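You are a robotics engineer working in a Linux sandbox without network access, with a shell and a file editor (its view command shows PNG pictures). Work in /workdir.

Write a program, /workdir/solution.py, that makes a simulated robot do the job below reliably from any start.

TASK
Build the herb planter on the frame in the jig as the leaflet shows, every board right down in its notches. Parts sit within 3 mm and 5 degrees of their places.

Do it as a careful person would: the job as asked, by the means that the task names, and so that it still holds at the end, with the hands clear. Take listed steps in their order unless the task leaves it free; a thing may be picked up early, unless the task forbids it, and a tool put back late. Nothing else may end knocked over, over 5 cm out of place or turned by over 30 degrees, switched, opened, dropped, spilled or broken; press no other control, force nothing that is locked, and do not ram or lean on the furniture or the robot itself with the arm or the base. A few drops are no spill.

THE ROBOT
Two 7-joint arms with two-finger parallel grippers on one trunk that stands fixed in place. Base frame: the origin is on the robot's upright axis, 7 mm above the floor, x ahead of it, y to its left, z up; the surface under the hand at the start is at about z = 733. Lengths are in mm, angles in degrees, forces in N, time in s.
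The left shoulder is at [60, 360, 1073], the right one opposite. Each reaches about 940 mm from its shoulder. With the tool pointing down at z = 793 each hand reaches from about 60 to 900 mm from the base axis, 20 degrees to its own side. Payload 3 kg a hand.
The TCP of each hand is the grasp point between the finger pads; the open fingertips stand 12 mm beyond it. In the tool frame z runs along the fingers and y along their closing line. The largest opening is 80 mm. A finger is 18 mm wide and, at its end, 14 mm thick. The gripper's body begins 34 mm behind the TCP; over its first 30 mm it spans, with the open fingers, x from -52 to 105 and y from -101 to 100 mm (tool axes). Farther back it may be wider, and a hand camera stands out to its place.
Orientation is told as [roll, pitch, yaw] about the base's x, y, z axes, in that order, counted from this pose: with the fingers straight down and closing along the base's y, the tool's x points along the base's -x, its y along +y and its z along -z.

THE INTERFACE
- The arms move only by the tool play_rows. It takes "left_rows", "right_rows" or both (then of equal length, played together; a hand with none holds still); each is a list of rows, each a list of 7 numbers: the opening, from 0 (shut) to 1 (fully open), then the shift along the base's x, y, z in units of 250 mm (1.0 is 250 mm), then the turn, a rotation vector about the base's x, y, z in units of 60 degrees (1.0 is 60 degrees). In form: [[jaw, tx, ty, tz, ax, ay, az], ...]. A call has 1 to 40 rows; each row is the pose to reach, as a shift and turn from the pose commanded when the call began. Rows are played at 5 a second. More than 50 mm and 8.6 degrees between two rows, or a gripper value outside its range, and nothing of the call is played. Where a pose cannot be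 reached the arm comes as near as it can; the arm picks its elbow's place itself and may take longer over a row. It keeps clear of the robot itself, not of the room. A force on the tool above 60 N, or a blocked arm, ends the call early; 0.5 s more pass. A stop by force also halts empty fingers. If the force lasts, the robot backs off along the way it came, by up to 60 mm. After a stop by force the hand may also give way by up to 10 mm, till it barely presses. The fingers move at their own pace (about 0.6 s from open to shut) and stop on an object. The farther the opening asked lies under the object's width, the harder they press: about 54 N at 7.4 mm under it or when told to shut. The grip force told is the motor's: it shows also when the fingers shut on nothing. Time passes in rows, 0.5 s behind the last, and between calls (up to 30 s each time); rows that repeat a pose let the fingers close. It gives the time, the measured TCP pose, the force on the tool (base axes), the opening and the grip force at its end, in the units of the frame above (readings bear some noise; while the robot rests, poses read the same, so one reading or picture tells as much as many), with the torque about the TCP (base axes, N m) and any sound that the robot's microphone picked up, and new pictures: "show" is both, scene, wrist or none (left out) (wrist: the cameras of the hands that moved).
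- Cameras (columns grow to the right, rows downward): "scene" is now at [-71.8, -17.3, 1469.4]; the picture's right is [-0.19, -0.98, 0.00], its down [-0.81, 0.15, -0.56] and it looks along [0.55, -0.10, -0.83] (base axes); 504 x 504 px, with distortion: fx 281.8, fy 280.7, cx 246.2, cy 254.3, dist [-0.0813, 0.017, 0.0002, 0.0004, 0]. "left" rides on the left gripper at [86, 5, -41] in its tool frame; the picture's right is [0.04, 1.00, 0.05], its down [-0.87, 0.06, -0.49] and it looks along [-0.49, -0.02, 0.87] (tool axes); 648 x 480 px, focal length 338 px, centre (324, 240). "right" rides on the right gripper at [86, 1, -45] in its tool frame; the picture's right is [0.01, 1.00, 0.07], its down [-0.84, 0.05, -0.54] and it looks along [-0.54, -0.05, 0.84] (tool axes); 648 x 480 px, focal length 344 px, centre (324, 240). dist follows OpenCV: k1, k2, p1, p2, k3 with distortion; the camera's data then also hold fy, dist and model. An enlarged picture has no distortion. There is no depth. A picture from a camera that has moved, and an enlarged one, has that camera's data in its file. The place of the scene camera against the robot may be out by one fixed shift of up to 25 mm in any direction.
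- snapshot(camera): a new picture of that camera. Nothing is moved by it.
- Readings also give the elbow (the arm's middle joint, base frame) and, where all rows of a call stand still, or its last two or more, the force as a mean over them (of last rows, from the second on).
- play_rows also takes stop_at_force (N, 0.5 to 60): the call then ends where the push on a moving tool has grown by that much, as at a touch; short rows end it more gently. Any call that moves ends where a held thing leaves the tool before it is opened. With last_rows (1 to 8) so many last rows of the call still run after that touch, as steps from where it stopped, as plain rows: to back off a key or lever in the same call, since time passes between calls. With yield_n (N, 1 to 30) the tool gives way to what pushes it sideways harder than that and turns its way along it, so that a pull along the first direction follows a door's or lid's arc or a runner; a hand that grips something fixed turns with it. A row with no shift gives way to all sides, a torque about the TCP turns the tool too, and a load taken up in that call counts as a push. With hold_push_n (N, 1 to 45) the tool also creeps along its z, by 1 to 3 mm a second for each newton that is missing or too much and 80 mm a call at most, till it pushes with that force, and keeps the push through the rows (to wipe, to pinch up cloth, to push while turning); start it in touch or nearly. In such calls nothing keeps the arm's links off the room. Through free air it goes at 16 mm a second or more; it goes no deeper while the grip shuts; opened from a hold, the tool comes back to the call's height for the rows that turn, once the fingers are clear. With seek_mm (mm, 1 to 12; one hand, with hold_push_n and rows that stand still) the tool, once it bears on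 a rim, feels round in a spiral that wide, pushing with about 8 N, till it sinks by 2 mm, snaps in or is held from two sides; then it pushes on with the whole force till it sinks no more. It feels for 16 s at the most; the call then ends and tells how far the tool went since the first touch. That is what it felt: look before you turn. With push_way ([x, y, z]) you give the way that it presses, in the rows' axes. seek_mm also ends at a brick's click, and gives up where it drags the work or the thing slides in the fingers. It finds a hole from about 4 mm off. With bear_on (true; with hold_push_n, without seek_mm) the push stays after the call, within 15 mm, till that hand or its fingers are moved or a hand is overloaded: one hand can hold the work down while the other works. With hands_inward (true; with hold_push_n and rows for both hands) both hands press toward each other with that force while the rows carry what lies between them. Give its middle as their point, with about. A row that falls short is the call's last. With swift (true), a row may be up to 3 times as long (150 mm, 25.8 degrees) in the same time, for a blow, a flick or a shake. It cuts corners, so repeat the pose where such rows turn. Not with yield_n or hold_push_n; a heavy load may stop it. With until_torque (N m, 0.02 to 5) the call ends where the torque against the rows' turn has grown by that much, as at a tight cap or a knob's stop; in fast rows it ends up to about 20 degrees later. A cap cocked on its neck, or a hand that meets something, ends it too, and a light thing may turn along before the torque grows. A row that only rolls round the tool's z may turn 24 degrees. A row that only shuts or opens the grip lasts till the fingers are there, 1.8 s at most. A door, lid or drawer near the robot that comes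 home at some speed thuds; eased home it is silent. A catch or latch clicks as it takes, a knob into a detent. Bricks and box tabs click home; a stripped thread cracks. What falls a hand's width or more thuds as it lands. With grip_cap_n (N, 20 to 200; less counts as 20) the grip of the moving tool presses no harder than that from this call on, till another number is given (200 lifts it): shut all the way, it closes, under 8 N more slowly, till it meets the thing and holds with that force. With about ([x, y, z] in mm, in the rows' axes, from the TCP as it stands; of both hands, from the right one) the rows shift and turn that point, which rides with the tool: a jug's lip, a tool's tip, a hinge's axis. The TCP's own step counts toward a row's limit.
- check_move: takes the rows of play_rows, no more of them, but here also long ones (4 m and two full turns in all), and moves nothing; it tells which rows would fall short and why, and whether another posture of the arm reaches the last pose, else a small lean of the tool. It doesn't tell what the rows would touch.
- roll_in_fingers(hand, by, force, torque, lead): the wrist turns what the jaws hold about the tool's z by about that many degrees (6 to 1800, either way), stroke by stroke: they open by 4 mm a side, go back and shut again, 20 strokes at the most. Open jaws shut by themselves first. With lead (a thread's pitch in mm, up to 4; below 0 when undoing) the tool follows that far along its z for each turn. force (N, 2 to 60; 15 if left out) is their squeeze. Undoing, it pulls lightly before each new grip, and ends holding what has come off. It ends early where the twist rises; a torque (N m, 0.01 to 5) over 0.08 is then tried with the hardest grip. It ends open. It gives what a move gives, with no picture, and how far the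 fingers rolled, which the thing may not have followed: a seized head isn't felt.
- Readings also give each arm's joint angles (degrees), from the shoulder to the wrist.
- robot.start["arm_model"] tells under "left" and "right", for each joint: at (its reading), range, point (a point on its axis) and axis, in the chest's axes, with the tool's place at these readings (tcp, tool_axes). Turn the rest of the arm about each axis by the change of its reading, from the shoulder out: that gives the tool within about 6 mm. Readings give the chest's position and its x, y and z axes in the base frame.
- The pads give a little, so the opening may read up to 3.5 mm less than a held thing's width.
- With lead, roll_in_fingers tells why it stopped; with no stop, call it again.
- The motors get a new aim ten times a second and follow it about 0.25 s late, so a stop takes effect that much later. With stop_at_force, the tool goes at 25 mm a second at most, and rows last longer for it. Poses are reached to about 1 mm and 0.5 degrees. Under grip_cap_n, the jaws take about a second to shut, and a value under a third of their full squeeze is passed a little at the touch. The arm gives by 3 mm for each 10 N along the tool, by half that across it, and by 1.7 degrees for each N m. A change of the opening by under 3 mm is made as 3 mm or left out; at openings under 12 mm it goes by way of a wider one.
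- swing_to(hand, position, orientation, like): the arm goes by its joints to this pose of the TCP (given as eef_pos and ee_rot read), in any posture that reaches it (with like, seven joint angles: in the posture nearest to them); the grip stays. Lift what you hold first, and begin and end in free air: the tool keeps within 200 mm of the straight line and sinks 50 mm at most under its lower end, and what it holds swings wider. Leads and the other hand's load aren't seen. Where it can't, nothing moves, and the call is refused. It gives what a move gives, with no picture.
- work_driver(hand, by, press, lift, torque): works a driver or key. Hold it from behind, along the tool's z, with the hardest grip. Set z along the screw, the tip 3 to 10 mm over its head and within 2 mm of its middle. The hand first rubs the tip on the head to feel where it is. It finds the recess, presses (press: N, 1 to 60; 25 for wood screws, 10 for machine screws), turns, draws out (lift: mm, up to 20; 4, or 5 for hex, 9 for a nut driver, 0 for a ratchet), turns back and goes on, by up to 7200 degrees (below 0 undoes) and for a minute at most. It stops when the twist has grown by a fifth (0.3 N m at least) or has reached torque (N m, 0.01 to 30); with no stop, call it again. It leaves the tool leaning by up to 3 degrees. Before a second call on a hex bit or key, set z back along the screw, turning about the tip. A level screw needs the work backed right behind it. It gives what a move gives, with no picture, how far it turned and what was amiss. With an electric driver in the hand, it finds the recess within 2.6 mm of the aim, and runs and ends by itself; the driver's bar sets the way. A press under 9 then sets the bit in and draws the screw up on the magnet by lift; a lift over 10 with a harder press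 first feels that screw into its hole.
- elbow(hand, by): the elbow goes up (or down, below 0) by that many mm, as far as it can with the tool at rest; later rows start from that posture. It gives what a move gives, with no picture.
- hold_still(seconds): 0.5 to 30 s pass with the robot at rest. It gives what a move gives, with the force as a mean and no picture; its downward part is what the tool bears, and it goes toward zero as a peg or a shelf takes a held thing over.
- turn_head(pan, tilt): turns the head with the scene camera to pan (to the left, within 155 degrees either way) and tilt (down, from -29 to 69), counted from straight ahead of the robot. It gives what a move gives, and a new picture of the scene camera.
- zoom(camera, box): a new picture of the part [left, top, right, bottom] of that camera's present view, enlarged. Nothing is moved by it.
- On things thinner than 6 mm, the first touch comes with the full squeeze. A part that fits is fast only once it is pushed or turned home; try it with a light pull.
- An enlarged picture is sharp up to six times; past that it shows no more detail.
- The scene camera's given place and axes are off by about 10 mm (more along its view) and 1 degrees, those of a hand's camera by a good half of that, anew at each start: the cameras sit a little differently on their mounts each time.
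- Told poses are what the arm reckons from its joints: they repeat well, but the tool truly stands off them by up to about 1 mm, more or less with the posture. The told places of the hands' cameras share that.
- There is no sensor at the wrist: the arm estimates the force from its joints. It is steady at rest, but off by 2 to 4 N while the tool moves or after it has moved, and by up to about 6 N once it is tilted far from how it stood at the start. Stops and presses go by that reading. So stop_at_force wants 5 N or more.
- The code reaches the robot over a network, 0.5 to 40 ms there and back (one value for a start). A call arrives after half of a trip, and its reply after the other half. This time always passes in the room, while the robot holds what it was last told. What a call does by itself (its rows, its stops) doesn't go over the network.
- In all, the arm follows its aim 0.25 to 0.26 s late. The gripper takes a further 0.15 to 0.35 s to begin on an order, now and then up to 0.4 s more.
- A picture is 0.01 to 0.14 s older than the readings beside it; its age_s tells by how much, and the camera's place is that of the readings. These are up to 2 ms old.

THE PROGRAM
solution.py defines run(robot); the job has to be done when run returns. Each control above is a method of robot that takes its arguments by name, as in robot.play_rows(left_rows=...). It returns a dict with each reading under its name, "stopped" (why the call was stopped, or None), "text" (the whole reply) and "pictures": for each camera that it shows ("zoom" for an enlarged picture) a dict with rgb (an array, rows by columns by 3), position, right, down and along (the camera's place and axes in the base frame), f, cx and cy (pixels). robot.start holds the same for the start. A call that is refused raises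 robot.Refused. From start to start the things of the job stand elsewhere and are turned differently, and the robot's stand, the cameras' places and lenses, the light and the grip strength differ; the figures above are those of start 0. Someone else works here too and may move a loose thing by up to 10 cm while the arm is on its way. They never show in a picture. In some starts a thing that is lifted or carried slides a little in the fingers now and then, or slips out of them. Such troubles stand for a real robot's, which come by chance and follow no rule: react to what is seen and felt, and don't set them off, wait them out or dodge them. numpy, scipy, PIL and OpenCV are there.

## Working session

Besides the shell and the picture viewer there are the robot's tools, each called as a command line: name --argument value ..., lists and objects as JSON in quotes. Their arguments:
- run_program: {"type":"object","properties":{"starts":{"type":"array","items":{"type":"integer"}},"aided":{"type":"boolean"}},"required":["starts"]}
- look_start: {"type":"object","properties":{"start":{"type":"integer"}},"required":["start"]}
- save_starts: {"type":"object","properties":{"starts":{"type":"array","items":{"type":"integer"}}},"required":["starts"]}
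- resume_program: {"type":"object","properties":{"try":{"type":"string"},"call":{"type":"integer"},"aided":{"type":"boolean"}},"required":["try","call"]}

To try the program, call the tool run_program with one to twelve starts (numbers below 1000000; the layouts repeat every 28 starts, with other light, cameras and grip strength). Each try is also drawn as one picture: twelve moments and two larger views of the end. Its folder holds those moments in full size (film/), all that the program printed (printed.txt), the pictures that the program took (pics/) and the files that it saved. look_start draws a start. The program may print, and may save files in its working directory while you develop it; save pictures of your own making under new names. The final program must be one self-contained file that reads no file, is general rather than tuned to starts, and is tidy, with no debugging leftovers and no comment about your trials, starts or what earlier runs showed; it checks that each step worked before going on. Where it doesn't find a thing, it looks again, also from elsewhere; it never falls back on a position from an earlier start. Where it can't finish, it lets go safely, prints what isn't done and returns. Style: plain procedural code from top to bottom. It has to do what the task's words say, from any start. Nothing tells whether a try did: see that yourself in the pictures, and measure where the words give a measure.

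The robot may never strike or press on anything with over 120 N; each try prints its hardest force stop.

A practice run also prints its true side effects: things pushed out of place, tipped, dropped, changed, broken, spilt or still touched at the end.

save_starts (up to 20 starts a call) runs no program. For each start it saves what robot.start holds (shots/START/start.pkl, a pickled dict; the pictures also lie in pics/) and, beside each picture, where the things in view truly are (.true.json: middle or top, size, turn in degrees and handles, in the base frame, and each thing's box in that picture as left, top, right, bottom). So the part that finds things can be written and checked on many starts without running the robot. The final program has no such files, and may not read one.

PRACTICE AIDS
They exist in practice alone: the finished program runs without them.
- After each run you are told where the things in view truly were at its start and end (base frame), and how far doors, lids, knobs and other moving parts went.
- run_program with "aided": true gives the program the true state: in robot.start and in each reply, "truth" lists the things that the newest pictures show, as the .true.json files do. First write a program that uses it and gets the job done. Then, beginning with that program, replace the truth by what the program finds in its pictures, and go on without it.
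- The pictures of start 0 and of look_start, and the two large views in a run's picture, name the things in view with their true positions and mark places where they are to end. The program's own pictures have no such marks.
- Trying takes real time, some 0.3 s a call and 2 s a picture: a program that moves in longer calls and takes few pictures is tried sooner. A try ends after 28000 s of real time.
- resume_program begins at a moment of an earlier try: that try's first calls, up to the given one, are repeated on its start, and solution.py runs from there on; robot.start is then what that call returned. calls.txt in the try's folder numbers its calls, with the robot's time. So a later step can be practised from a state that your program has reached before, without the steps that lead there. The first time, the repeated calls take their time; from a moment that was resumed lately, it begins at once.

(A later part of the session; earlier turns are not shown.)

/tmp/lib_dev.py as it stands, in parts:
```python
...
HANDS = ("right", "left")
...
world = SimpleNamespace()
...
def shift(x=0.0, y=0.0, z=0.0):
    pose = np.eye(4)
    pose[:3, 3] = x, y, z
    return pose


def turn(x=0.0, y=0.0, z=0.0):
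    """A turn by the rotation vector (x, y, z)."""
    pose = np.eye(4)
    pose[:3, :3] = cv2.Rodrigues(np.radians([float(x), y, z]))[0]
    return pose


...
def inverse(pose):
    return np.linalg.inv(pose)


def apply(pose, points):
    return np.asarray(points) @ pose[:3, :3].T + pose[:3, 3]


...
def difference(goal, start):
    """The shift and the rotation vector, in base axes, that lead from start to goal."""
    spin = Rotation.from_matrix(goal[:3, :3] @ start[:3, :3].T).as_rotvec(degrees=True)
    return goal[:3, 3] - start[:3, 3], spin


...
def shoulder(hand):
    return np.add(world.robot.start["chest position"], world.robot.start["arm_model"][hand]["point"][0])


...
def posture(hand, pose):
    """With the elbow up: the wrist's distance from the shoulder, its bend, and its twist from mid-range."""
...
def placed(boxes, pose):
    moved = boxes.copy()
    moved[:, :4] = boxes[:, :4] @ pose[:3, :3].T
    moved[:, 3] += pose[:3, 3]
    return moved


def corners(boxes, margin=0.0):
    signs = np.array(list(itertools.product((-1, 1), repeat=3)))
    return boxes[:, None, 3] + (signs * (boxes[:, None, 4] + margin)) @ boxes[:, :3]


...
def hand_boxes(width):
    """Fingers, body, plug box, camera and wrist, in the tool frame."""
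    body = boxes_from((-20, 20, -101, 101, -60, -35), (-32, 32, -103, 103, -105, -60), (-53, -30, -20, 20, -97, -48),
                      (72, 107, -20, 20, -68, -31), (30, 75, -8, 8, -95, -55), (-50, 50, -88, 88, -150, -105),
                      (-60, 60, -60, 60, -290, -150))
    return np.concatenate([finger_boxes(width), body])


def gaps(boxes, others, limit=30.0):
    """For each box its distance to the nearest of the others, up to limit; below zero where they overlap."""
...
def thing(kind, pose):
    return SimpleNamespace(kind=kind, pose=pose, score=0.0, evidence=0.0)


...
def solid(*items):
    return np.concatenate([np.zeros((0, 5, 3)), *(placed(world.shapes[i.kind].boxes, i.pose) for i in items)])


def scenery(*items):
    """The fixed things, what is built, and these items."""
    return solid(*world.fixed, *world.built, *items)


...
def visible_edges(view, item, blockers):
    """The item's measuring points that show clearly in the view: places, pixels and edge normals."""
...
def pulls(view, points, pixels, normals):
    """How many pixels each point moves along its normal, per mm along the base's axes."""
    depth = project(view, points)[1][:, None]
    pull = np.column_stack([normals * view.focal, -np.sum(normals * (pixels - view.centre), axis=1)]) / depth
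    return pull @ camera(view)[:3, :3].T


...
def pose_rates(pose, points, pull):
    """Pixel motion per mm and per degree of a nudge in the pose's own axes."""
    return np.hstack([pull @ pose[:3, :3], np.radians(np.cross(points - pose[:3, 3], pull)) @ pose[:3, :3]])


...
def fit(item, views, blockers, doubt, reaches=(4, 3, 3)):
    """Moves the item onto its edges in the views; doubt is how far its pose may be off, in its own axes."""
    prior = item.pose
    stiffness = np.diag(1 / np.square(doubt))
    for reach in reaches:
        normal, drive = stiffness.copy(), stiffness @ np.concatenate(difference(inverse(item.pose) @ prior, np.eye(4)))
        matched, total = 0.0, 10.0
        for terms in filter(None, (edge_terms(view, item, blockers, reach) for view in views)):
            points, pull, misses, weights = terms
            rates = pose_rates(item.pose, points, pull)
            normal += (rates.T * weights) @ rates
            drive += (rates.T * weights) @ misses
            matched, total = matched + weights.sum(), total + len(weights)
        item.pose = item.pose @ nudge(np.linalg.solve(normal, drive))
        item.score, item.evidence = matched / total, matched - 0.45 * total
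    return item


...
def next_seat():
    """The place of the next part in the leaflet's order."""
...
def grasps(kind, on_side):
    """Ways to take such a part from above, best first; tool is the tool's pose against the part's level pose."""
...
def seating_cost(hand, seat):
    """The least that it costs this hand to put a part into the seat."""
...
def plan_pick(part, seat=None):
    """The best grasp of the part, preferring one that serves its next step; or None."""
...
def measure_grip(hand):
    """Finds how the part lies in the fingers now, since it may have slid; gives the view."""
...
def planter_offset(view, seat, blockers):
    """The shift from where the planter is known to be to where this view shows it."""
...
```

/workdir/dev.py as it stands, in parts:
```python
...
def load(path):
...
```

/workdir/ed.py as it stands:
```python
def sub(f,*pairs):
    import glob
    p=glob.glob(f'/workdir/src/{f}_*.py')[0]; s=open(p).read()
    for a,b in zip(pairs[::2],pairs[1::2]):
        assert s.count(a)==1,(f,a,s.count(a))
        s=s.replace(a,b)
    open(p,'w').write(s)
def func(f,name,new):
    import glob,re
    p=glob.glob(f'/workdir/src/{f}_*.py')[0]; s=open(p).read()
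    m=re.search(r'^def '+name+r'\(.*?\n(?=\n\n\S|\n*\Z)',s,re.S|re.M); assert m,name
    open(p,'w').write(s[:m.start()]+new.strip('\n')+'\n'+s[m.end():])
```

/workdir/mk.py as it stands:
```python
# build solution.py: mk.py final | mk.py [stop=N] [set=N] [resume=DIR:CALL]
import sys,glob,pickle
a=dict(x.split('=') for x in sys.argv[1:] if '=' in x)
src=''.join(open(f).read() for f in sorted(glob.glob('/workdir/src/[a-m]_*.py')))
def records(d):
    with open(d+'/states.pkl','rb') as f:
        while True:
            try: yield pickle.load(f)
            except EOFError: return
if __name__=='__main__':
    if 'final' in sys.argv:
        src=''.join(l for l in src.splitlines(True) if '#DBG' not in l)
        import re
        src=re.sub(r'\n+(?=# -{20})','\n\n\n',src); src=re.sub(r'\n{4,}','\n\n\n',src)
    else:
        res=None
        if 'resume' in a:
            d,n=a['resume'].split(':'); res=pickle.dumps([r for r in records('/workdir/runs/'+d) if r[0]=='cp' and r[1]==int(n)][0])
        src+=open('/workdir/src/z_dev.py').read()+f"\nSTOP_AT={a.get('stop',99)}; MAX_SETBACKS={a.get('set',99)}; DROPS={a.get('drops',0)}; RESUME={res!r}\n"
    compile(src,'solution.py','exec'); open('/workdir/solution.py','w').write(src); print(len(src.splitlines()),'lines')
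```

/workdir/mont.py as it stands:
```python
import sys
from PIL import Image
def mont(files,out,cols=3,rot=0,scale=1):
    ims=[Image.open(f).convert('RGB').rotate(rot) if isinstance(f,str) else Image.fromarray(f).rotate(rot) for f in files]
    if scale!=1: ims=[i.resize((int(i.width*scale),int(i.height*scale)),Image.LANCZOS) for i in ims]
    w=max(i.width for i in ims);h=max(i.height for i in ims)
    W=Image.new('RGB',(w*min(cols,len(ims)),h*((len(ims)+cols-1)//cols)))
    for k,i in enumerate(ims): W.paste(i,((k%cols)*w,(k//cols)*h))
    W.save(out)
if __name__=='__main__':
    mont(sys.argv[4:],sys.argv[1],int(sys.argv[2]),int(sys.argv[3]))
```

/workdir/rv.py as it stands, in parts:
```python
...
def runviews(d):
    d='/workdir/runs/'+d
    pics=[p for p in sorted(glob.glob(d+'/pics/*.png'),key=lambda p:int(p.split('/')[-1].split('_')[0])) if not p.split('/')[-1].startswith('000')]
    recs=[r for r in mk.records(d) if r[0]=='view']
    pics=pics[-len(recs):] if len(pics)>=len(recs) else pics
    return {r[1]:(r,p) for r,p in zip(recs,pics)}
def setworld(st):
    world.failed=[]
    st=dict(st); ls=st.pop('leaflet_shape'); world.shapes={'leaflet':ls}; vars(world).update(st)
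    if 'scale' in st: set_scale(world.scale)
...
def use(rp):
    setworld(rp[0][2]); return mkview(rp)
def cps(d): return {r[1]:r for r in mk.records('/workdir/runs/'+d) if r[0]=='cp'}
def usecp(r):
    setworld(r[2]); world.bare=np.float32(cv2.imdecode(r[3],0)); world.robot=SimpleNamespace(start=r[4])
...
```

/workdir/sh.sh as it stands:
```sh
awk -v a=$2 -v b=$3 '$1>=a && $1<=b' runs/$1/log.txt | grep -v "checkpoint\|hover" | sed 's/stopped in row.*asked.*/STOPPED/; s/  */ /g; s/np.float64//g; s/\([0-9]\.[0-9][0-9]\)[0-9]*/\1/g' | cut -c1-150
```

View /tmp/v.png

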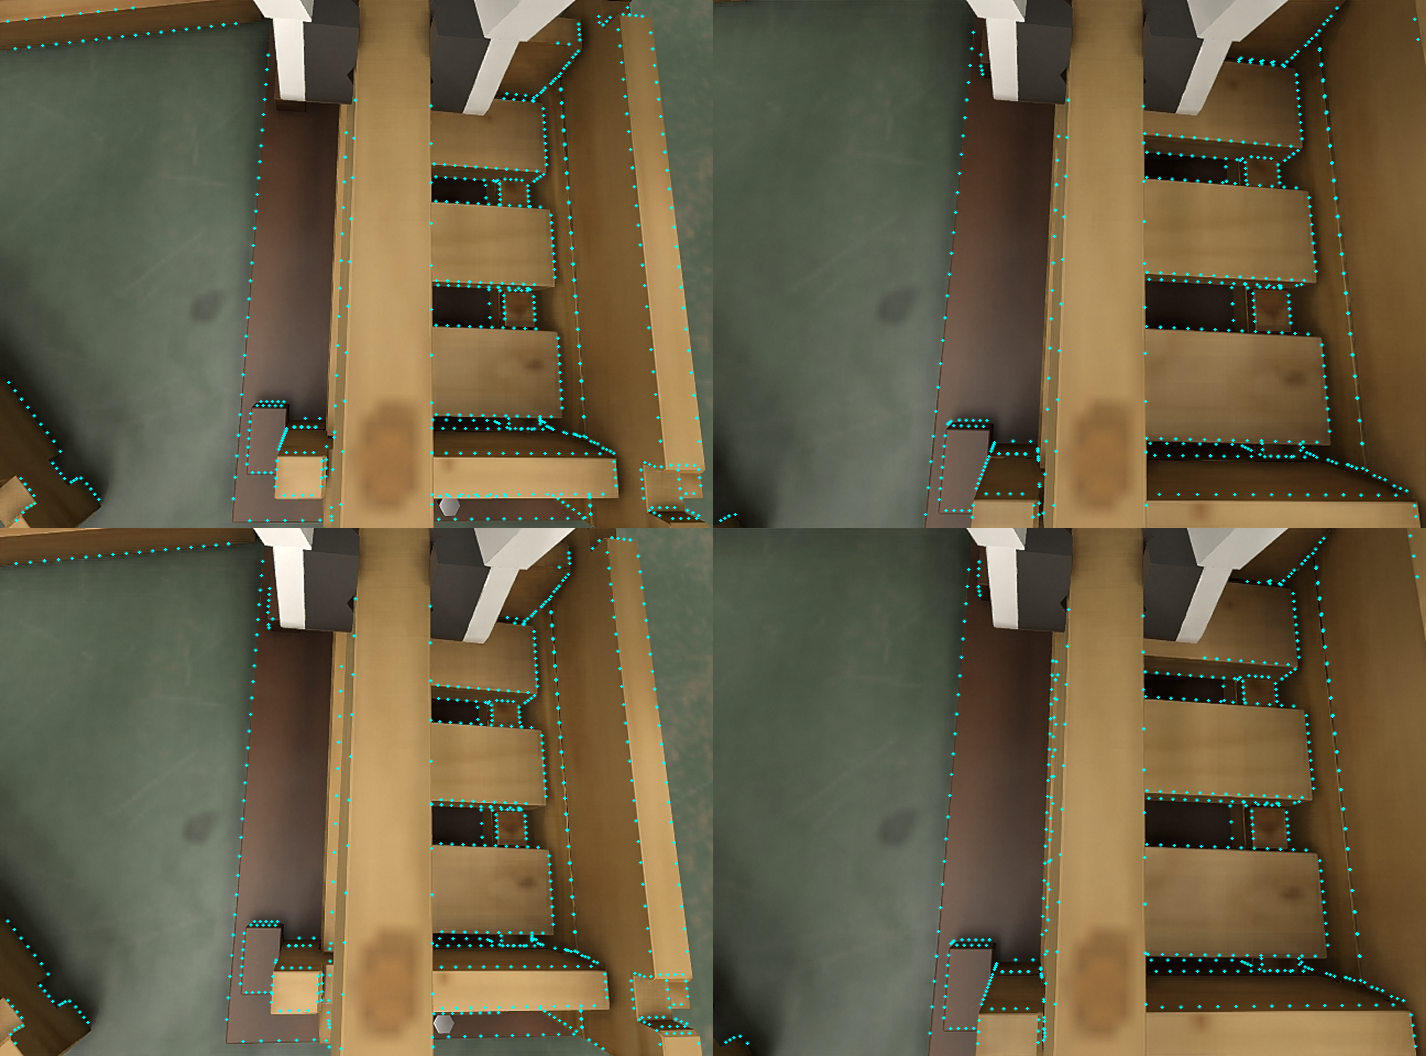

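```bash
cd /workdir && cat rv.py; cat dev.py | head -30; ls t*.py
```

```text
# helpers to load the views of a run: from rv import *; R=runviews('010_start18'); v=use(R[call])
from dev import *
import mk,json
def runviews(d):
    d='/workdir/runs/'+d
    pics=[p for p in sorted(glob.glob(d+'/pics/*.png'),key=lambda p:int(p.split('/')[-1].split('_')[0])) if not p.split('/')[-1].startswith('000')]
    recs=[r for r in mk.records(d) if r[0]=='view']
    pics=pics[-len(recs):] if len(pics)>=len(recs) else pics
    return {r[1]:(r,p) for r,p in zip(recs,pics)}
def setworld(st):
    world.failed=[]
    st=dict(st); ls=st.pop('leaflet_shape'); world.shapes={'leaflet':ls}; vars(world).update(st)
    if 'scale' in st: set_scale(world.scale)
def mkview(rp):
    r,p=rp; rgb=np.asarray(Image.open(p).convert('RGB'))
    return SimpleNamespace(rgb=rgb,smooth=cv2.GaussianBlur(np.float32(rgb),(0,0),0.8),truth=r[4],**r[3])
def use(rp):
    setworld(rp[0][2]); return mkview(rp)
def cps(d): return {r[1]:r for r in mk.records('/workdir/runs/'+d) if r[0]=='cp'}
def usecp(r):
    setworld(r[2]); world.bare=np.float32(cv2.imdecode(r[3],0)); world.robot=SimpleNamespace(start=r[4])
def note(*a): print(*a)
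if __name__=='__main__':
    R=runviews(sys.argv[1]); ims=[]
    for c in sys.argv[2:]:
        v=use(R[int(c)]); its=[*world.fixed[:2],*world.built,*world.loose]
        if world.held[v.hand]: its.append(thing(world.held[v.hand].kind,v.tool@world.held[v.hand].pose))
        k=2 if len(sys.argv)<4 else 1.25 if len(sys.argv)<7 else 0.85
        ims.append(draw(v,its,k))
    n=1 if len(ims)==1 else 2 if len(ims)<5 else 3
    while len(ims)%n: ims.append(ims[0]*0)
    Image.fromarray(np.vstack([np.hstack(ims[i:i+n]) for i in range(0,len(ims),n)])).save('/tmp/v.png')
import pickle,glob,numpy as np,cv2,time,sys
from mont import mont
from PIL import Image
_src=''.join(open(f).read() for f in sorted(glob.glob('/workdir/src/[a-m]_*.py')))
open('/tmp/lib_dev.py','w').write(_src)
exec(compile(_src,'/tmp/lib_dev.py','exec'))
np.set_printoptions(precision=2,suppress=True,linewidth=200)
def load(path):
    d,truth=pickle.load(open(path,'rb'))
    world.mount={h:np.eye(4) for h in HANDS}; world.mount_doubt=9.; world.grey={}; world.shapes={}
    world.robot=SimpleNamespace(start=d[0]['read'])
    views=[]; world.reply=d[0]['read']; world.bracket={p['cam']:inverse(tool_pose(p['cam']))@told_camera(p) for p in d[1:3]}
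    for p in d:
        if p['cam'] in HANDS and p['position'][1]<(520 if 'start10' in path else 400):
            views.append(make_view(p['cam'],p))
    return views,truth
def loadcal(d):
    import os
    views,truth=load(d+'/pics.pkl')
    if not os.path.exists(d+'/cal.pkl'):
        P=None; calibrate(views); balance_colours(views); z=world.bench
        pickle.dump((world.mount,world.grey,P,z),open(d+'/cal.pkl','wb'))
    world.mount,world.grey,P,world.bench=pickle.load(open(d+'/cal.pkl','rb')); world.mount_doubt=2.
    return views,truth,P
def draw(v,items,k=2,extra=None):
    im=cv2.resize(v.rgb,None,fx=k,fy=k,interpolation=cv2.INTER_CUBIC)
    for it in items:
        P,px,n=visible_edges(v,it,solid(*[o for o in items if o is not it]))
        for p in px: cv2.circle(im,tuple((((p+.5)*k-.5)*8).round().astype(int)),8,(0,255,255),-1,cv2.LINE_AA,3)
    return im[::-1,::-1].copy()
t1.py
t10.py
t11.py
t12.py
t13.py
t14.py
t15.py
t16.py
t17.py
t18.py
t19.py
t2.py
t20.py
t21.py
t22.py
t23.py
t24.py
t25.py
t26.py
t27.py
t28.py
t29.py
t3.py
t30.py
t31.py
t32.py
t33.py
t34.py
t35.py
t36.py
t4.py
t5.py
t6.py
t7.py
t8.py
t9.py
```

```bash
cd /workdir && cat > e51.py <<'EOF'
from ed import *
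sub('e','''            rates = pose_rates(item.pose, points, pull)
            normal +=''','''            rates = pose_rates(item.pose, points, pull)
            rates[np.abs(rates[:, 0]) < 0.3 * np.linalg.norm(pull, axis=1), 0] = 0      # only cross edges tell the length
            normal +=''')
EOF
python e51.py; cat > t37.py <<'EOF'
# replay in-hand and seated measures
from rv import *
import dev,re
N=[]
dev.note=lambda *a:N.append(a)
A=[];B=[]
for d in sys.argv[1:]:
    run=d[5:]; R=runviews(run)
    for l in open(d+'/log.txt'):
        c=int(l.split()[0]) if l.split() and l.split()[0].isdigit() else -1
        if ' in hand ' in l:
            old=[float(x) for x in re.sub(r'[\[\]]',' ',l.split('in hand')[1]).split()]
            v=use(R[c]); dev.snap=lambda h:v; held=world.held[v.hand]
            it=thing(held.kind,v.tool@held.pose); P,px,n=visible_edges(v,it,solid()); pl=pulls(v,P,px,n); k=np.sum(np.abs(pl@it.pose[:3,0])>0.3*np.linalg.norm(pl,axis=1))
            measure_grip(v.hand); new=N[-1]
            A.append((old[0],new[1][0],k))
            if max(abs(old[0]),abs(new[1][0]))>1.5: print(run,c,held.kind,k,np.array(old),new[1],np.array(new[2:]))
        if 'SEATED' in l:
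            kk=l.split()[3]; old=[float(x) for x in re.sub(r'[\[\]]',' ',l.split(kk)[1]).split()][1:]
            if old[-1]<.3: continue
            ks=[k for k in R if k<=c][-2:]; views=[use(R[k]) for k in ks]; seat=next_seat()
            for view in views:
                back = inverse(planter_offset(view, seat, solid(seat)))
                view.told, view.tool = back @ view.told, back @ view.tool
            seen = fit(thing(seat.kind, seat.pose), views, scenery(), [2, 2, 2, 1, 2, 2], reaches=(7, 5, 3, 3))
            new=np.concatenate(difference(inverse(seat.pose) @ seen.pose, np.eye(4))); B.append((*old[:6],*new))
            if max(np.abs(old[:3]).max(),np.abs(new[:3]).max())>1.5: print('SEAT',run,c,kk,np.array(old),new)
A=np.array(A);B=np.array(B); print(len(A),A.std(0),np.bincount(np.int64(A[:,2]))[:12],B.std(0))
EOF
(python t37.py runs/024_* > /tmp/a.txt 2>&1 &  python t37.py runs/025_* > /tmp/b.txt 2>&1; wait); cat /tmp/a.txt /tmp/b.txt
```

```text
024_start119 74 cap 16 [ 0.26  0.06  0.15 -0.88  0.22 -0.02  0.59  0.58] [ 1.59  0.16 -0.65 -1.    0.31  0.03] [0.51 0.53]
SEAT 024_start122 455 strip [ 2.72  0.02  0.78 -1.62  0.11  0.17  0.81] [ 2.72  0.02  0.81 -1.62  0.1   0.17]
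024_start125 178 long 25 [ 1.57 -0.08  0.55  0.03  0.78  0.13  0.47  0.65] [ 1.57 -0.08  0.55  0.03  0.78  0.13] [0.47 0.65]
510 [ 0.35  0.35 10.17] [50  1  0  0 17  1  0  0 24  2  2  7] [0.48 0.31 0.36 0.51 0.23 0.18 0.48 0.31 0.36 0.52 0.23 0.18]
025_start126 377 short 20 [-0.11 -0.08  0.02 -0.12  0.03 -0.03  0.65  0.65] [-1.8  -0.06  0.06 -0.44  0.63  0.16] [0.53 0.53]
025_start129 147 long 20 [ 2.24 -0.04 -4.05  0.04 -3.09  0.08  0.45  0.64] [ 2.24 -0.1  -4.06 -0.16 -3.08  0.07] [0.45 0.64]
025_start129 167 long 26 [ 1.13  0.54  0.05  0.07 -0.03  0.87  0.56  0.56] [ 1.89  0.6  -0.01  0.06 -0.11  1.35] [0.6 0.6]
025_start131 246 long 8 [ 1.54 -0.07  0.17  0.02  0.95  0.12  0.61  0.57] [ 1.54 -0.07  0.16  0.01  0.95  0.12] [0.61 0.57]
SEAT 025_start141 393 strip [-2.36 -0.02  0.55 -2.14 -0.56 -0.23  0.72] [-2.34 -0.03  0.56 -2.13 -0.58 -0.23]
025_start144 254 long 29 [-1.63  0.53  0.21  0.14 -0.05 -1.2   0.68  0.68] [-1.77  0.45  0.23  0.16 -0.05 -1.25] [0.67 0.67]
025_start144 265 long 0 [ 3.36  0.7   0.91  1.45 -0.75  0.22  0.57  0.55] [-0.01  0.6   0.5   1.55 -0.51  0.07] [0.6  0.61]
025_start144 270 long 0 [-1.87 -0.62 -0.84 -1.19  0.57 -0.14  0.72  0.7 ] [-0.02 -0.65 -1.03 -1.2   0.82 -0.17] [0.68 0.69]
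025_start144 272 long 0 [ 3.04  0.5   0.69  1.02 -0.71  0.17  0.6   0.6 ] [-0.04  0.56  1.28  0.82 -1.7   0.35] [0.59 0.56]
025_start144 277 long 0 [-2.52 -0.53 -0.61 -1.1   0.27 -0.15  0.67  0.68] [-0.01 -0.56 -0.76 -1.14  0.87 -0.19] [0.67 0.69]
025_start144 279 long 0 [ 3.43  0.59  0.82  1.15 -0.47  0.16  0.59  0.6 ] [-0.03  0.66  1.23  0.97 -1.01  0.36] [0.58 0.59]
025_start144 284 long 0 [-1.64 -0.61 -0.91 -1.25  0.73 -0.17  0.69  0.66] [-0.02 -0.66 -1.11 -1.17  1.01 -0.24] [0.69 0.68]
025_start144 286 long 0 [ 3.16  0.47  1.01  0.93 -1.23  0.2   0.67  0.64] [-0.03  0.56  1.1   0.87 -1.2   0.31] [0.64 0.66]
025_start144 291 long 0 [ 2.79  0.53  0.53  1.21 -0.42  0.04  0.59  0.61] [-0.    0.41  0.12  1.26 -0.36 -0.04] [0.58 0.58]
557 [ 0.49  0.38 10.53] [68  0  1  1 17  0  2  2 52  3  2  2] [0.53 0.33 0.37 0.5  0.19 0.19 0.53 0.33 0.37 0.5  0.19 0.19]
```

```bash
cd /workdir && cat > e52.py <<'EOF'
from ed import *
sub('e','''            rates[np.abs(rates[:, 0]) < 0.3 * np.linalg.norm(pull, axis=1), 0] = 0      # only cross edges tell the length
''','''            if np.all(np.abs(rates[:, 0]) < 0.3 * np.linalg.norm(pull, axis=1)):
                rates[:, 0] = 0     # with no cross edge in sight, the view can't tell where the item is lengthwise
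''')
EOF
python e52.py; python t37.py runs/025_start126 runs/025_start144 runs/024_start119
cat > t38.py <<'EOF'
from rv import *
run='025_start128'; C=cps(run); R=runviews(run)
for c in (474,547):
    usecp(C[c]); grasps.cache_clear(); seat=next_seat(); seat.cost, seat.hand = min((seating_cost(hand, seat), hand) for hand in HANDS)
    for p in world.loose:
        pl=plan_pick(p,seat)
        if pl:
            t=p.pose@inverse(pl.grip); print(c,p.pose[:3,3],pl.hand,pl.cost,pl.serves,np.array(posture(pl.hand,t)),t[:3,3],t[:3,2],t[:3,0])
EOF
python t38.py; sed -n '474,480p' runs/025_start128/calls.txt; ls runs/025_start128/film; cat runs/025_start128/pics/476_right.json
```

```text
025_start144 254 long 29 [-1.63  0.53  0.21  0.14 -0.05 -1.2   0.68  0.68] [-1.63  0.53  0.21  0.14 -0.05 -1.2 ] [0.68 0.68]
025_start144 265 long 0 [ 3.36  0.7   0.91  1.45 -0.75  0.22  0.57  0.55] [-0.01  0.6   0.5   1.55 -0.51  0.07] [0.6  0.61]
025_start144 270 long 0 [-1.87 -0.62 -0.84 -1.19  0.57 -0.14  0.72  0.7 ] [-0.02 -0.65 -1.03 -1.2   0.82 -0.17] [0.68 0.69]
025_start144 272 long 0 [ 3.04  0.5   0.69  1.02 -0.71  0.17  0.6   0.6 ] [-0.04  0.56  1.28  0.82 -1.7   0.35] [0.59 0.56]
025_start144 277 long 0 [-2.52 -0.53 -0.61 -1.1   0.27 -0.15  0.67  0.68] [-0.01 -0.56 -0.76 -1.14  0.87 -0.19] [0.67 0.69]
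025_start144 279 long 0 [ 3.43  0.59  0.82  1.15 -0.47  0.16  0.59  0.6 ] [-0.03  0.66  1.23  0.97 -1.01  0.36] [0.58 0.59]
025_start144 284 long 0 [-1.64 -0.61 -0.91 -1.25  0.73 -0.17  0.69  0.66] [-0.02 -0.66 -1.11 -1.17  1.01 -0.24] [0.69 0.68]
025_start144 286 long 0 [ 3.16  0.47  1.01  0.93 -1.23  0.2   0.67  0.64] [-0.03  0.56  1.1   0.87 -1.2   0.31] [0.64 0.66]
025_start144 291 long 0 [ 2.79  0.53  0.53  1.21 -0.42  0.04  0.59  0.61] [-0.    0.41  0.12  1.26 -0.36 -0.04] [0.58 0.58]
150 [ 0.73  0.36 10.68] [28  1  0  0  4  0  0  0  8  3  1  3] [0.48 0.34 0.33 0.55 0.16 0.2  0.48 0.34 0.33 0.55 0.16 0.2 ]
474 [ 830.6  -142.01  741.93] right 11.076018704407442 False [713.92  62.35  19.68] [ 831.47 -163.01  754.04] [ 0.13 -0.33 -0.93] [ 0.05 -0.94  0.34]
474 [ 599.64 -645.35  741.92] right 2.37805886887917 True [581.48  54.52 -28.29] [ 578.68 -644.2   750.76] [-0.34  0.02 -0.94] [-0.94  0.05  0.34]
547 [ 831.7  -140.76  741.92] right 11.521574673614715 False [708.21  55.55  25.58] [ 831.68 -151.29  753.06] [ 0.12 -0.16 -0.98] [ 0.08 -0.98  0.17]
474 713.1 s snapshot
475 716.8 s play_rows
476 716.8 s snapshot
477 717.8 s play_rows
478 720.5 s play_rows
479 721.4 s play_rows
480 723.2 s play_rows
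00_0s.png
01_39s.png
02_67s.png
03_126s.png
04_177s.png
05_229s.png
06_321s.png
07_398s.png
08_549s.png
09_751s.png
10_834s.png
11_946s.pngcat: runs/025_start128/pics/476_right.json: No such file or directory
```

```bash
cd /workdir && cat > t39.py <<'EOF'
from rv import *
import re
def forearm_pose(hand,pose):
    flange = pose[:3, 3] - 207 * pose[:3, 2] - shoulder(hand)
    forearm = flange @ pose[:3, :3]
    for _ in range(3):
        x, y, z = flange - 88 * pose[:3, :2] @ forearm[:2] / np.hypot(*forearm[:2])
        level, span = np.hypot(x, y), np.linalg.norm((x, y, z))
        slope = np.arctan2(z, level) - np.arccos(min((span ** 2 + 393 ** 2 - 327 ** 2) / (2 * span * 393), 1)) - 0.21
        forearm = (x / level * np.cos(slope), y / level * np.cos(slope), np.sin(slope)) @ pose[:3, :3]
    return shift(*shoulder(hand)+(x,y,z))@turn(z=np.degrees(np.arctan2(y,x)))@turn(y=-np.degrees(slope))
for d in sys.argv[1:]:
    run=d[5:]; R=runviews(run); C=cps(run); L=list(open(d+'/log.txt')); usecp(list(C.values())[0])
    for i,l in enumerate(L):
        if ' PICK ' in l:
            nx=[m for m in L[i:i+8] if ' confirm ' in m][:1]+[m for m in L[i:i+8] if ' feel ' in m][:1]
            if len(nx)<2: continue
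            r=R[int(nx[0].split()[0])][0]; setworld(r[2]); hand=r[3]['hand']; tool=shift(z=-70)@r[3]['tool']
            if not world.built: continue
            F=forearm_pose(hand,tool); P=np.concatenate([corners(solid(*world.built)).reshape(-1,3)]+[apply(b.pose,world.shapes[b.kind].points) for b in world.built]); Q=apply(inverse(F),P)
            Q=Q[(np.abs(Q[:,1])<130)&(Q[:,0]>-300)]
            if not len(Q): continue
            dd=np.hypot(np.maximum(Q[:,0],0),Q[:,2])
            if dd.min()<70: print(run,l.split()[0],hand,l.split()[4],len(world.built),'d %.0f'%dd.min(),Q[dd.argmin()],nx[1].split('feel')[1].strip()[:70])
EOF
python t39.py runs/02[1-5]_*; python - <<'EOF'
import sys; sys.path.insert(0,'/workdir')
import mk
r=[r for r in mk.records('/workdir/runs/025_start128') if r[0]=='cp'][0]; print(r[4])
EOF
```

```text
021_start28 483 right strip 15 d 67 [  21.03 -128.97  -63.97] [-0.42 -0.98 -0.62  0.06  0.35  0.31] [-1.1, -0.4, 2.4] None
021_start37 437 right strip 16 d 40 [  22.21 -117.93  -33.6 ] [ 0.58  0.14 -0.6  -0.16 -0.14 -0.05] [-2.5, -0.8, 1.9] None
021_start37 464 right cap 17 d 57 [ 14.33  42.23 -54.72] [-0.19 -0.08  0.32 -0.03  0.2  -0.09] [-2.8, -2.8, 0.3] None
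021_start39 509 right strip 15 d 53 [  35.63 -103.38  -38.73] [ 0.49 -0.52  0.64 -0.09  0.02 -0.07] [2.5, 1.1, -0.7] None
021_start39 568 right cap 18 d 61 [ 38.72  74.2  -47.32] [ 0.04 -0.19  0.54 -0.01 -0.09 -0.12] [0.6, 1.9, -0.2] None
{'arm_model': {'left': {'at': [7.75, 11.99, 5.02, 111.77, -1.25, 56.28, 13.37], 'range': [[-164.0, 164.0], [-99.0, 99.0], [-164.0, 164.0], [6.0, 174.0], [-164.0, 164.0], [-33.0, 179.0], [-209.0, 119.0]], 'point': [[60.0, 360.0, 0.0], [60.0, 360.0, 0.0], [125.0, 351.2, 309.1], [203.7, 333.2, 292.0], [559.5, 250.6, 147.6], [559.5, 250.6, 147.6], [645.1, 230.3, 40.6]], 'axis': [[0.0, 0.0, -1.0], [0.1348, 0.9909, 0.0], [-0.2058, 0.028, -0.9782], [0.219, 0.9755, -0.0182], [-0.8094, 0.1921, 0.5549], [0.2309, 0.973, 0.0], [-0.0003, 0.0001, 1.0]], 'slides': [False, False, False, False, False, False, False], 'tcp': [645.2, 230.3, -59.4], 'tool_axes': [[-1.0, -0.0003, -0.0003], [-0.0003, 1.0, -0.0001], [0.0003, -0.0001, -1.0]]}, 'right': {'at': [16.06, -3.76, 4.8, 128.93, 0.38, 54.77, 20.61], 'range': [[-164.0, 164.0], [-99.0, 99.0], [-164.0, 164.0], [6.0, 174.0], [-164.0, 164.0], [-33.0, 179.0], [-209.0, 119.0]], 'point': [[60.0, -360.0, 0.0], [60.0, -360.0, 0.0], [40.1, -365.7, 315.3], [117.0, -336.4, 320.7], [455.0, -208.6, 166.9], [455.0, -208.6, 166.9], [537.5, -177.5, 60.0]], 'axis': [[0.0, 0.0, 1.0], [-0.2766, 0.961, 0.0], [-0.0631, -0.0181, 0.9978], [-0.3559, 0.9345, -0.0055], [0.7649, 0.2879, -0.5762], [-0.3524, 0.9359, -0.0001], [0.0008, 0.0002, -1.0]], 'slides': [False, False, False, False, False, False, False], 'tcp': [537.5, -177.5, -40.0], 'tool_axes': [[-1.0, -0.0003, -0.0008], [-0.0003, 1.0, 0.0002], [0.0008, 0.0002, -1.0]]}}, 'chest position': [0.3, -0.0, 1073.2]}Traceback (most recent call last):
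  File "/workdir/t39.py", line 13, in <module>
    run=d[5:]; R=runviews(run); C=cps(run); L=list(open(d+'/log.txt')); usecp(list(C.values())[0])
                                                                              ~~~~~~~~~~~~~~~~^^^
IndexError: list index out of range
```

```bash
cd /workdir && sed -i 's/; usecp(list(C.values())\[0\])/\n    if not C: continue\n    usecp(list(C.values())[0])/' t39.py && python t39.py runs/02[0-5]_* | sed 's/  */ /g' | sort -n -k7 | head -40
```

```text
023_start34 800 left cap 18 d 37 [ 36.15 -101.66 -9.08] [ 0.46 0.6 0.11 -0.08 0.02 -0.25] [0.8, 0.5, -0.8] None
021_start37 437 right strip 16 d 40 [ 22.21 -117.93 -33.6 ] [ 0.58 0.14 -0.6 -0.16 -0.14 -0.05] [-2.5, -0.8, 1.9] None
023_start65 576 right strip 16 d 41 [ 23.71 -117.66 -33.68] [-0.17 0.2 -0.45 -0.09 -0.02 0. ] [0.5, -0.8, 1.5] None
024_start121 444 right strip 16 d 41 [ 22.4 -117.24 -34.23] [ 0.41 0. 0.32 -0.16 -0.13 0.16] [-0.6, -0.8, 0.2] None
022_start57 427 right cap 18 d 46 [ 11.52 59.44 -44.96] [-0.17 -0.29 0.37 0.01 -0.09 0.04] [-3.4, 0.2, 0.2] None
025_start128 602 right cap 18 d 47 [ 26.51 58.3 -39.21] [ 0.07 0.15 0.74 -0.02 -0.21 0.11] [-0.7, -0.4, -0.3] None
024_start118 434 right strip 15 d 50 [ 25.48 -126.83 -42.63] [-0.06 -0.55 0. -0.01 -0.1 -0.09] [-1.1, 1.7, 0.6] None
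021_start72 446 right strip 16 d 51 [ 27.34 -129.07 -43.31] [ 0.02 0.22 -0.25 -0.08 0.11 0.1 ] [-0.6, -0.7, -0.7] None
025_start128 455 right strip 16 d 51 [ 27.51 -128.8 -42.5 ] [-0.01 0.33 -0.26 -0.01 -0.1 -0.02] [-0.4, 0.4, 0.7] None
024_start114 409 right strip 15 d 52 [ 4.99 -128.75 -52.24] [-0.02 -0.14 0.36 0.09 0.01 -0.07] [0.4, 2.1, 0.0] None
021_start39 509 right strip 15 d 53 [ 35.63 -103.38 -38.73] [ 0.49 -0.52 0.64 -0.09 0.02 -0.07] [2.5, 1.1, -0.7] None
022_start44 454 right strip 16 d 53 [ 24.5 -126.7 -46.49] [ 0.4 -0.06 -0.19 -0.09 0.01 0.04] [0.7, -0.4, -1.7] None
022_start67 412 right strip 15 d 53 [ 35.06 -103.02 -39.87] [ 0.52 -0.37 0.07 0.09 -0.02 0. ] [0.2, -1.2, 0.4] None
023_start30 539 right strip 15 d 53 [ 6.09 -128.51 -52.26] [ 0.12 0.38 0.41 -0.09 -0.11 0.38] [-0.6, -0.1, -1.6] None
024_start123 416 right strip 15 d 53 [ 33.91 -84.3 -40.27] [-0.24 -0.67 0.36 -0.09 0.02 -0.08] [0.9, -0.2, -0.8] None
023_start73 652 right strip 15 d 54 [ 35.29 -77.68 -41.52] [ 0.16 0.29 -0.43 -0.09 0.01 0.1 ] [-0.8, -0.5, 0.7] None
023_start95 558 right strip 15 d 54 [ 35.82 -104.09 -39.81] [ 0.2 0.01 0.16 0.07 -0.12 -0.23] [-0.6, -0.1, -0.3] None
024_start118 474 right cap 17 d 54 [ 26.83 122.77 -46.97] [-0.04 -0.13 0.22 -0.19 -0.06 -0. ] [-0.1, -1.0, 1.1] None
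025_start128 547 right cap 18 d 54 [ 28.71 87.22 -45.58] [ 4.77 4.05 14.14 0.61 -0.85 -0.21] [-0.4, 0.0, -0.4] None
025_start142 406 right strip 15 d 54 [ 4.51 -128.07 -53.88] [ 0.35 -0.31 0.29 0.17 0.21 -0.09] [1.6, -1.0, 0.1] None
025_start129 505 right strip 15 d 55 [ 35.8 -76.31 -41.36] [-0.06 -0.01 0.14 0.09 -0.01 0.12] [2.3, 0.0, -1.3] None
022_start45 494 right strip 15 d 56 [ 36.39 -77.38 -42.53] [ 0.22 0.06 -0.44 0.09 -0.01 -0.01] [-2.3, 0.8, 1.8] None
021_start37 464 right cap 17 d 57 [ 14.33 42.23 -54.72] [-0.19 -0.08 0.32 -0.03 0.2 -0.09] [-2.8, -2.8, 0.3] None
023_start65 597 right cap 17 d 57 [ 16.08 43.81 -54.46] [ 0.15 0.18 0.06 -0.2 -0.03 -0.1 ] [-0.5, -0.1, 1.1] None
024_start121 465 right cap 17 d 57 [ 14.68 54.56 -55.13] [-0.26 -0.34 0.13 -0.03 0.2 0.06] [-0.3, -0.2, 0.3] None
022_start47 537 right cap 18 d 58 [ 35.91 83.17 -45.37] [-0.28 0.13 0.06 0.1 -0. 0.22] [-2.8, 2.4, 0.3] None
025_start131 562 right cap 18 d 58 [ 35.53 83.26 -45.27] [-0.16 0.48 -0.45 -0. 0. 0.21] [-1.0, 0.3, 0.5] None
022_start61 409 right strip 15 d 60 [ 37.85 -108.76 -46.24] [ 0.12 -0.05 0.36 0.05 -0.13 -0.11] [-1.9, 0.8, 1.4] None
024_start117 402 right strip 15 d 60 [ 38.08 -101.96 -46.55] [ 0.13 -0.48 0.34 0.04 0.09 -0.3 ] [0.1, 1.3, -0.4] None
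025_start130 550 right cap 18 d 60 [ 30.31 83.37 -51.78] [-0.3 -0.1 0.53 -0.2 -0.02 0.18] [0.0, -0.5, -0.1] None
021_start39 568 right cap 18 d 61 [ 38.72 74.2 -47.32] [ 0.04 -0.19 0.54 -0.01 -0.09 -0.12] [0.6, 1.9, -0.2] None
022_start61 447 right cap 17 d 61 [ 32.73 119.34 -50.95] [ 0.27 0.14 0.53 -0.18 -0.12 0.2 ] [-1.3, 0.7, -2.7] None
022_start67 470 right cap 18 d 62 [ 38.41 73.88 -48.52] [-0.03 0.36 0.07 0.01 0.09 0.23] [0.5, -1.5, 1.7] None
023_start95 617 right cap 18 d 62 [ 39. 74.39 -48.79] [-0.22 0.28 -0.04 -0.09 0.11 -0.02] [-0.1, 2.5, -0.9] None
024_start123 474 right cap 18 d 62 [ 39.65 75.76 -47.59] [ 0.25 -0.43 0.56 0.1 -0.01 -0.04] [-1.1, 0.6, 2.1] None
025_start128 474 right cap 17 d 62 [ -0.52 16.1 -61.62] [ 3.79 3.43 11.86 0.43 -0.75 -0.19] [0.0, -1.2, 0.3] None
025_start141 441 right cap 17 d 62 [ 37.01 102.69 -49.8 ] [-0.35 0.07 0.51 0.2 -0.08 0.16] [-2.1, -2.2, -1.7] None
024_start119 508 right cap 17 d 63 [ 40.47 98.31 -47.87] [-0.21 -0.46 -0.22 -0.12 -0.05 0.09] [-2.0, 1.3, 2.2] None
025_start120 504 right cap 17 d 63 [ 53.66 128.28 -32.28] [-0.1 -0.32 0.64 -0.02 -0.19 -0.21] [0.7, 1.8, 0.0] None
023_start31 525 right strip 15 d 64 [ -5.35 -126.51 -64.1 ] [-0.63 0.5 -0.24 0.19 -0. 0.04] [1.3, 1.5, 0.1] None
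```

```bash
cd /workdir && python - <<'EOF'
s=open('t39.py').read()
i=s.index("            F=forearm_pose")
s=s[:i]+'''            err=np.array([float(x) for x in re.sub(r'[\\[\\]]',' ',nx[1].split('feel')[1]).split()[:3]]); tool=shift(*err)@tool
            F=forearm_pose(hand,tool); P=np.concatenate([corners(solid(*world.built)).reshape(-1,3)]+[apply(b.pose,world.shapes[b.kind].points) for b in world.built]); Q=apply(inverse(F),P)
            T=apply(inverse(tool),P); g=gaps(placed(hand_boxes(47),tool),solid(*world.built),60)[8:]
            OUT.append((run,l.split()[0],hand,err,Q,T,g,posture(hand,tool)))
pickle.dump(OUT,open('/tmp/arm.pkl','wb'))
'''
open('t40.py','w').write(s.replace("for d in sys.argv[1:]:","OUT=[]\nfor d in sys.argv[1:]:"))
EOF
python t40.py runs/02[0-5]_*; python - <<'EOF'
import pickle,numpy as np
np.set_printoptions(precision=0,suppress=True,linewidth=200)
O=pickle.load(open('/tmp/arm.pkl','rb'))
def prof(Q):
    out=np.full((5,13),99.)
    for i,(a,b) in enumerate(((-300,-200),(-200,-130),(-130,-70),(-70,-20),(-20,100))):
        for j,y in enumerate(range(-120,121,20)):
            q=Q[(np.abs(Q[:,1]-y)<10)&(Q[:,0]>a)&(Q[:,0]<b)]
            if len(q): out[i,j]=min(99,np.hypot(np.maximum(q[:,0],0),q[:,2]).min())
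    return out
for h in('right','left'):
    print(h); print(np.min([prof(o[4]) for o in O if o[2]==h and np.linalg.norm(o[3])<2],axis=0))
print(np.min([o[6] for o in O if np.linalg.norm(o[3])<2],axis=0), np.sort([o[7][0] for o in O if np.linalg.norm(o[3])<2])[-12:])
for o in O:
    if np.linalg.norm(o[3])>=2: print(o[:4],o[6],np.array(o[7])); print(prof(o[4]))
EOF
```

```text
right
[[99. 99. 99. 99. 99. 99. 99. 99. 99. 99. 99. 99. 99.]
 [99. 99. 99. 99. 99. 99. 99. 99. 99. 99. 99. 99. 99.]
 [99. 99. 98. 97. 99. 99. 99. 99. 99. 99. 99. 99. 99.]
 [64. 63. 72. 72. 76. 72. 92. 96. 99. 99. 87. 87. 93.]
 [40. 41. 53. 55. 58. 55. 51. 50. 48. 47. 47. 47. 47.]]
left
[[99. 99. 99. 99. 99. 99. 99. 99. 99. 99. 99. 99. 99.]
 [99. 99. 99. 99. 99. 99. 99. 99. 99. 99. 99. 99. 99.]
 [99. 99. 99. 99. 99. 99. 99. 99. 99. 99. 99. 99. 99.]
 [70. 99. 99. 99. 99. 99. 99. 99. 99. 99. 99. 99. 99.]
 [39. 37. 99. 99. 99. 99. 99. 99. 99. 99. 99. 80. 77.]]
[ 4.  4.  5. 19. 32.  4. 13.] [713. 714. 714. 714. 714. 714. 714. 714. 714. 714. 715. 715.]
('021_start42', '327', 'right', array([ 0., -0.,  4.])) [60. 60. 60. 60. 60. 60. 60.] [710.  35.  74.]
[[99. 99. 99. 99. 99. 99. 99. 99. 99. 99. 99. 99. 99.]
 [99. 99. 99. 99. 99. 99. 99. 99. 99. 99. 99. 99. 99.]
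 [99. 99. 99. 99. 99. 99. 99. 99. 99. 99. 99. 99. 99.]
 [99. 99. 99. 99. 99. 99. 99. 99. 99. 99. 99. 99. 99.]
 [99. 99. 99. 99. 99. 99. 99. 99. 99. 99. 99. 99. 99.]]
('021_start42', '392', 'right', array([ 1., -0.,  4.])) [60. 60. 60. 60. 60. 60. 60.] [710.  35.  75.]
[[99. 99. 99. 99. 99. 99. 99. 99. 99. 99. 99. 99. 99.]
 [99. 99. 99. 99. 99. 99. 99. 99. 99. 99. 99. 99. 99.]
 [99. 99. 99. 99. 99. 99. 99. 99. 99. 99. 99. 99. 99.]
 [99. 99. 99. 99. 99. 99. 99. 99. 99. 99. 99. 99. 99.]
 [99. 99. 99. 99. 99. 99. 99. 99. 99. 99. 99. 99. 99.]]
('025_start128', '474', 'right', array([ 4.,  3., 12.])) [28.  2. 60. 60. 60. 10. 38.] [717.  65.  21.]
[[99. 99. 99. 99. 99. 99. 99. 99. 99. 99. 99. 99. 99.]
 [99. 99. 99. 99. 99. 99. 99. 99. 99. 99. 99. 99. 99.]
 [99. 99. 99. 99. 99. 99. 99. 99. 99. 99. 99. 99. 99.]
 [99. 92. 91. 99. 99. 99. 99. 99. 99. 99. 99. 99. 99.]
 [99. 99. 99. 98. 93. 91. 75. 74. 80. 81. 82. 99. 99.]]
('025_start128', '547', 'right', array([ 5.,  4., 14.])) [26.  5. 60. 60. 60. 13. 41.] [712.  59.  26.]
[[99. 99. 99. 99. 99. 99. 99. 99. 99. 99. 99. 99. 99.]
 [99. 99. 99. 99. 99. 99. 99. 99. 99. 99. 99. 99. 99.]
 [99. 99. 99. 99. 99. 99. 99. 99. 99. 99. 99. 99. 99.]
 [93. 90. 88. 99. 94. 91. 88. 99. 99. 99. 99. 99. 99.]
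 [99. 99. 87. 82. 79. 75. 73. 71. 69. 68. 68. 72. 99.]]
```

```bash
cd /workdir && python - <<'EOF'
s=open('t40.py').read()
s=s.replace("    return shift(*shoulder(hand)+(x,y,z))@turn(z=np.degrees(np.arctan2(y,x)))@turn(y=-np.degrees(slope))",
"""    F=shift(*shoulder(hand)+(x,y,z)); f=pose[:3,:3]@forearm; a=np.cross(f,pose[:3,2]); a/=np.linalg.norm(a); F[:3,:3]=np.column_stack([f,a,np.cross(f,a)]); return F""")
open('t40.py','w').write(s)
EOF
python t40.py runs/02[0-5]_*; cat > t41.py <<'EOF'
import pickle,numpy as np
np.set_printoptions(precision=0,suppress=True,linewidth=200)
O=pickle.load(open('/tmp/arm.pkl','rb'))
def prof(Q):
    out=np.full((5,13),99.)
    for i,(a,b) in enumerate(((-300,-200),(-200,-130),(-130,-70),(-70,-20),(-20,100))):
        for j,y in enumerate(range(-120,121,20)):
            q=Q[(np.abs(Q[:,1]-y)<10)&(Q[:,0]>a)&(Q[:,0]<b)]
            if len(q): out[i,j]=min(99,np.hypot(np.maximum(q[:,0],0),q[:,2]).min())
    return out
for h in('right','left'):
    print(h); print(np.min([prof(o[4]) for o in O if o[2]==h and np.linalg.norm(o[3])<2],axis=0))
for o in O:
    if np.linalg.norm(o[3])>=5: print(o[:4],o[6],np.array(o[7])); print(prof(o[4]))
for o in sorted(O,key=lambda o:prof(o[4])[:,3:10].min())[:25]: print(o[:4],prof(o[4]).min(0))
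EOF
python t41.py
```

```text
right
[[99. 99. 99. 99. 99. 99. 99. 99. 99. 99. 99. 99. 99.]
 [99. 99. 99. 99. 99. 99. 99. 99. 99. 99. 99. 99. 99.]
 [99. 99. 99. 99. 99. 99. 99. 99. 99. 99. 99. 99. 99.]
 [49. 66. 57. 61. 67. 92. 99. 99. 99. 99. 91. 90. 96.]
 [49. 49. 49. 49. 50. 50. 52. 53. 55. 57. 60. 60. 60.]]
left
[[99. 99. 99. 99. 99. 99. 99. 99. 99. 99. 99. 99. 99.]
 [99. 99. 99. 99. 99. 99. 99. 99. 99. 99. 99. 99. 99.]
 [99. 99. 99. 99. 99. 99. 99. 99. 99. 99. 99. 99. 99.]
 [99. 99. 99. 99. 99. 99. 99. 99. 99. 99. 99. 99. 99.]
 [99. 88. 78. 88. 99. 99. 99. 99. 99. 99. 99. 79. 76.]]
('025_start128', '474', 'right', array([ 4.,  3., 12.])) [28.  2. 60. 60. 60. 10. 38.] [717.  65.  21.]
[[99. 99. 99. 99. 99. 99. 99. 99. 99. 99. 99. 99. 99.]
 [99. 99. 99. 99. 99. 99. 99. 99. 99. 99. 99. 99. 99.]
 [99. 99. 99. 99. 99. 99. 99. 99. 99. 99. 91. 87. 79.]
 [99. 99. 99. 99. 99. 99. 99. 99. 99. 99. 99. 64. 67.]
 [99. 99. 99. 99. 99. 99. 98. 84. 63. 61. 53. 49. 74.]]
('025_start128', '547', 'right', array([ 5.,  4., 14.])) [26.  5. 60. 60. 60. 13. 41.] [712.  59.  26.]
[[99. 99. 99. 99. 99. 99. 99. 99. 99. 99. 99. 99. 99.]
 [99. 99. 99. 99. 99. 99. 99. 99. 99. 99. 99. 99. 99.]
 [99. 99. 99. 99. 99. 99. 99. 99. 99. 99. 99. 99. 99.]
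 [99. 99. 99. 99. 99. 99. 93. 86. 99. 99. 99. 87. 83.]
 [99. 99. 99. 99. 92. 85. 75. 69. 61. 55. 52. 49. 84.]]
('025_start128', '602', 'right', array([0., 0., 1.])) [49. 49. 49. 49. 50. 50. 52. 53. 55. 59. 62. 64. 99.]
('025_start128', '547', 'right', array([ 5.,  4., 14.])) [99. 99. 99. 99. 92. 85. 75. 69. 61. 55. 52. 49. 83.]
('023_start65', '597', 'right', array([0., 0., 0.])) [77. 76. 81. 67. 76. 74. 72. 71. 56. 69. 69. 69. 99.]
('021_start37', '464', 'right', array([-0., -0.,  0.])) [77. 76. 80. 67. 75. 74. 73. 71. 56. 69. 69. 69. 99.]
('024_start121', '465', 'right', array([-0., -0.,  0.])) [85. 75. 75. 67. 66. 75. 73. 72. 57. 57. 69. 69. 69.]
('024_start118', '474', 'right', array([-0., -0.,  0.])) [99. 99. 64. 58. 60. 76. 67. 85. 92. 98. 99. 96. 99.]
('025_start130', '550', 'right', array([-0., -0.,  1.])) [99. 99. 99. 99. 99. 99. 99. 99. 60. 60. 60. 60. 60.]
('025_start128', '474', 'right', array([ 4.,  3., 12.])) [99. 99. 99. 99. 99. 99. 98. 84. 63. 61. 53. 49. 67.]
('022_start57', '427', 'right', array([-0., -0.,  0.])) [99. 99. 99. 99. 99. 99. 99. 80. 66. 73. 81. 92. 99.]
('023_start35', '595', 'right', array([-0.,  0., -0.])) [99. 99. 77. 71. 81. 72. 86. 88. 91. 95. 85. 87. 99.]
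('022_start42', '447', 'right', array([-0.,  0.,  1.])) [99. 99. 99. 95. 73. 73. 87. 85. 99. 99. 99. 99. 99.]
('025_start129', '505', 'right', array([-0., -0.,  0.])) [91. 84. 79. 76. 76. 77. 99. 99. 99. 99. 99. 99. 99.]
('021_start72', '465', 'right', array([-0., -0., -0.])) [76. 76. 76. 76. 88. 89. 90. 91. 80. 92. 93. 99. 99.]
('023_start73', '652', 'right', array([ 0.,  0., -0.])) [90. 84. 79. 76. 76. 77. 99. 99. 99. 99. 99. 99. 99.]
('022_start44', '473', 'right', array([0., 0., 0.])) [76. 76. 76. 76. 88. 89. 90. 91. 80. 92. 94. 99. 99.]
('022_start45', '494', 'right', array([ 0.,  0., -0.])) [91. 85. 80. 77. 77. 78. 99. 99. 99. 99. 99. 99. 99.]
('024_start123', '416', 'right', array([-0., -1.,  0.])) [89. 83. 79. 77. 77. 84. 99. 99. 99. 99. 99. 99. 99.]
('021_start39', '509', 'right', array([ 0., -1.,  1.])) [90. 84. 79. 77. 77. 81. 99. 99. 99. 99. 99. 99. 99.]
('022_start67', '412', 'right', array([ 1., -0.,  0.])) [89. 83. 79. 77. 77. 79. 99. 99. 99. 99. 99. 99. 99.]
('023_start95', '558', 'right', array([0., 0., 0.])) [90. 83. 80. 78. 78. 83. 99. 99. 99. 99. 99. 99. 99.]
('025_start131', '562', 'right', array([-0.,  0., -0.])) [99. 99. 99. 99. 99. 99. 99. 99. 99. 82. 88. 97. 99.]
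('022_start47', '537', 'right', array([-0.,  0.,  0.])) [99. 99. 99. 99. 99. 99. 99. 99. 99. 83. 89. 98. 99.]
('022_start67', '470', 'right', array([-0.,  0.,  0.])) [99. 99. 99. 99. 99. 99. 99. 99. 83. 87. 93. 99. 99.]
('021_start39', '568', 'right', array([ 0., -0.,  1.])) [99. 99. 99. 99. 99. 99. 99. 99. 84. 87. 93. 99. 99.]
('023_start95', '617', 'right', array([-0.,  0., -0.])) [99. 99. 99. 99. 99. 99. 99. 99. 84. 87. 93. 99. 99.]
```

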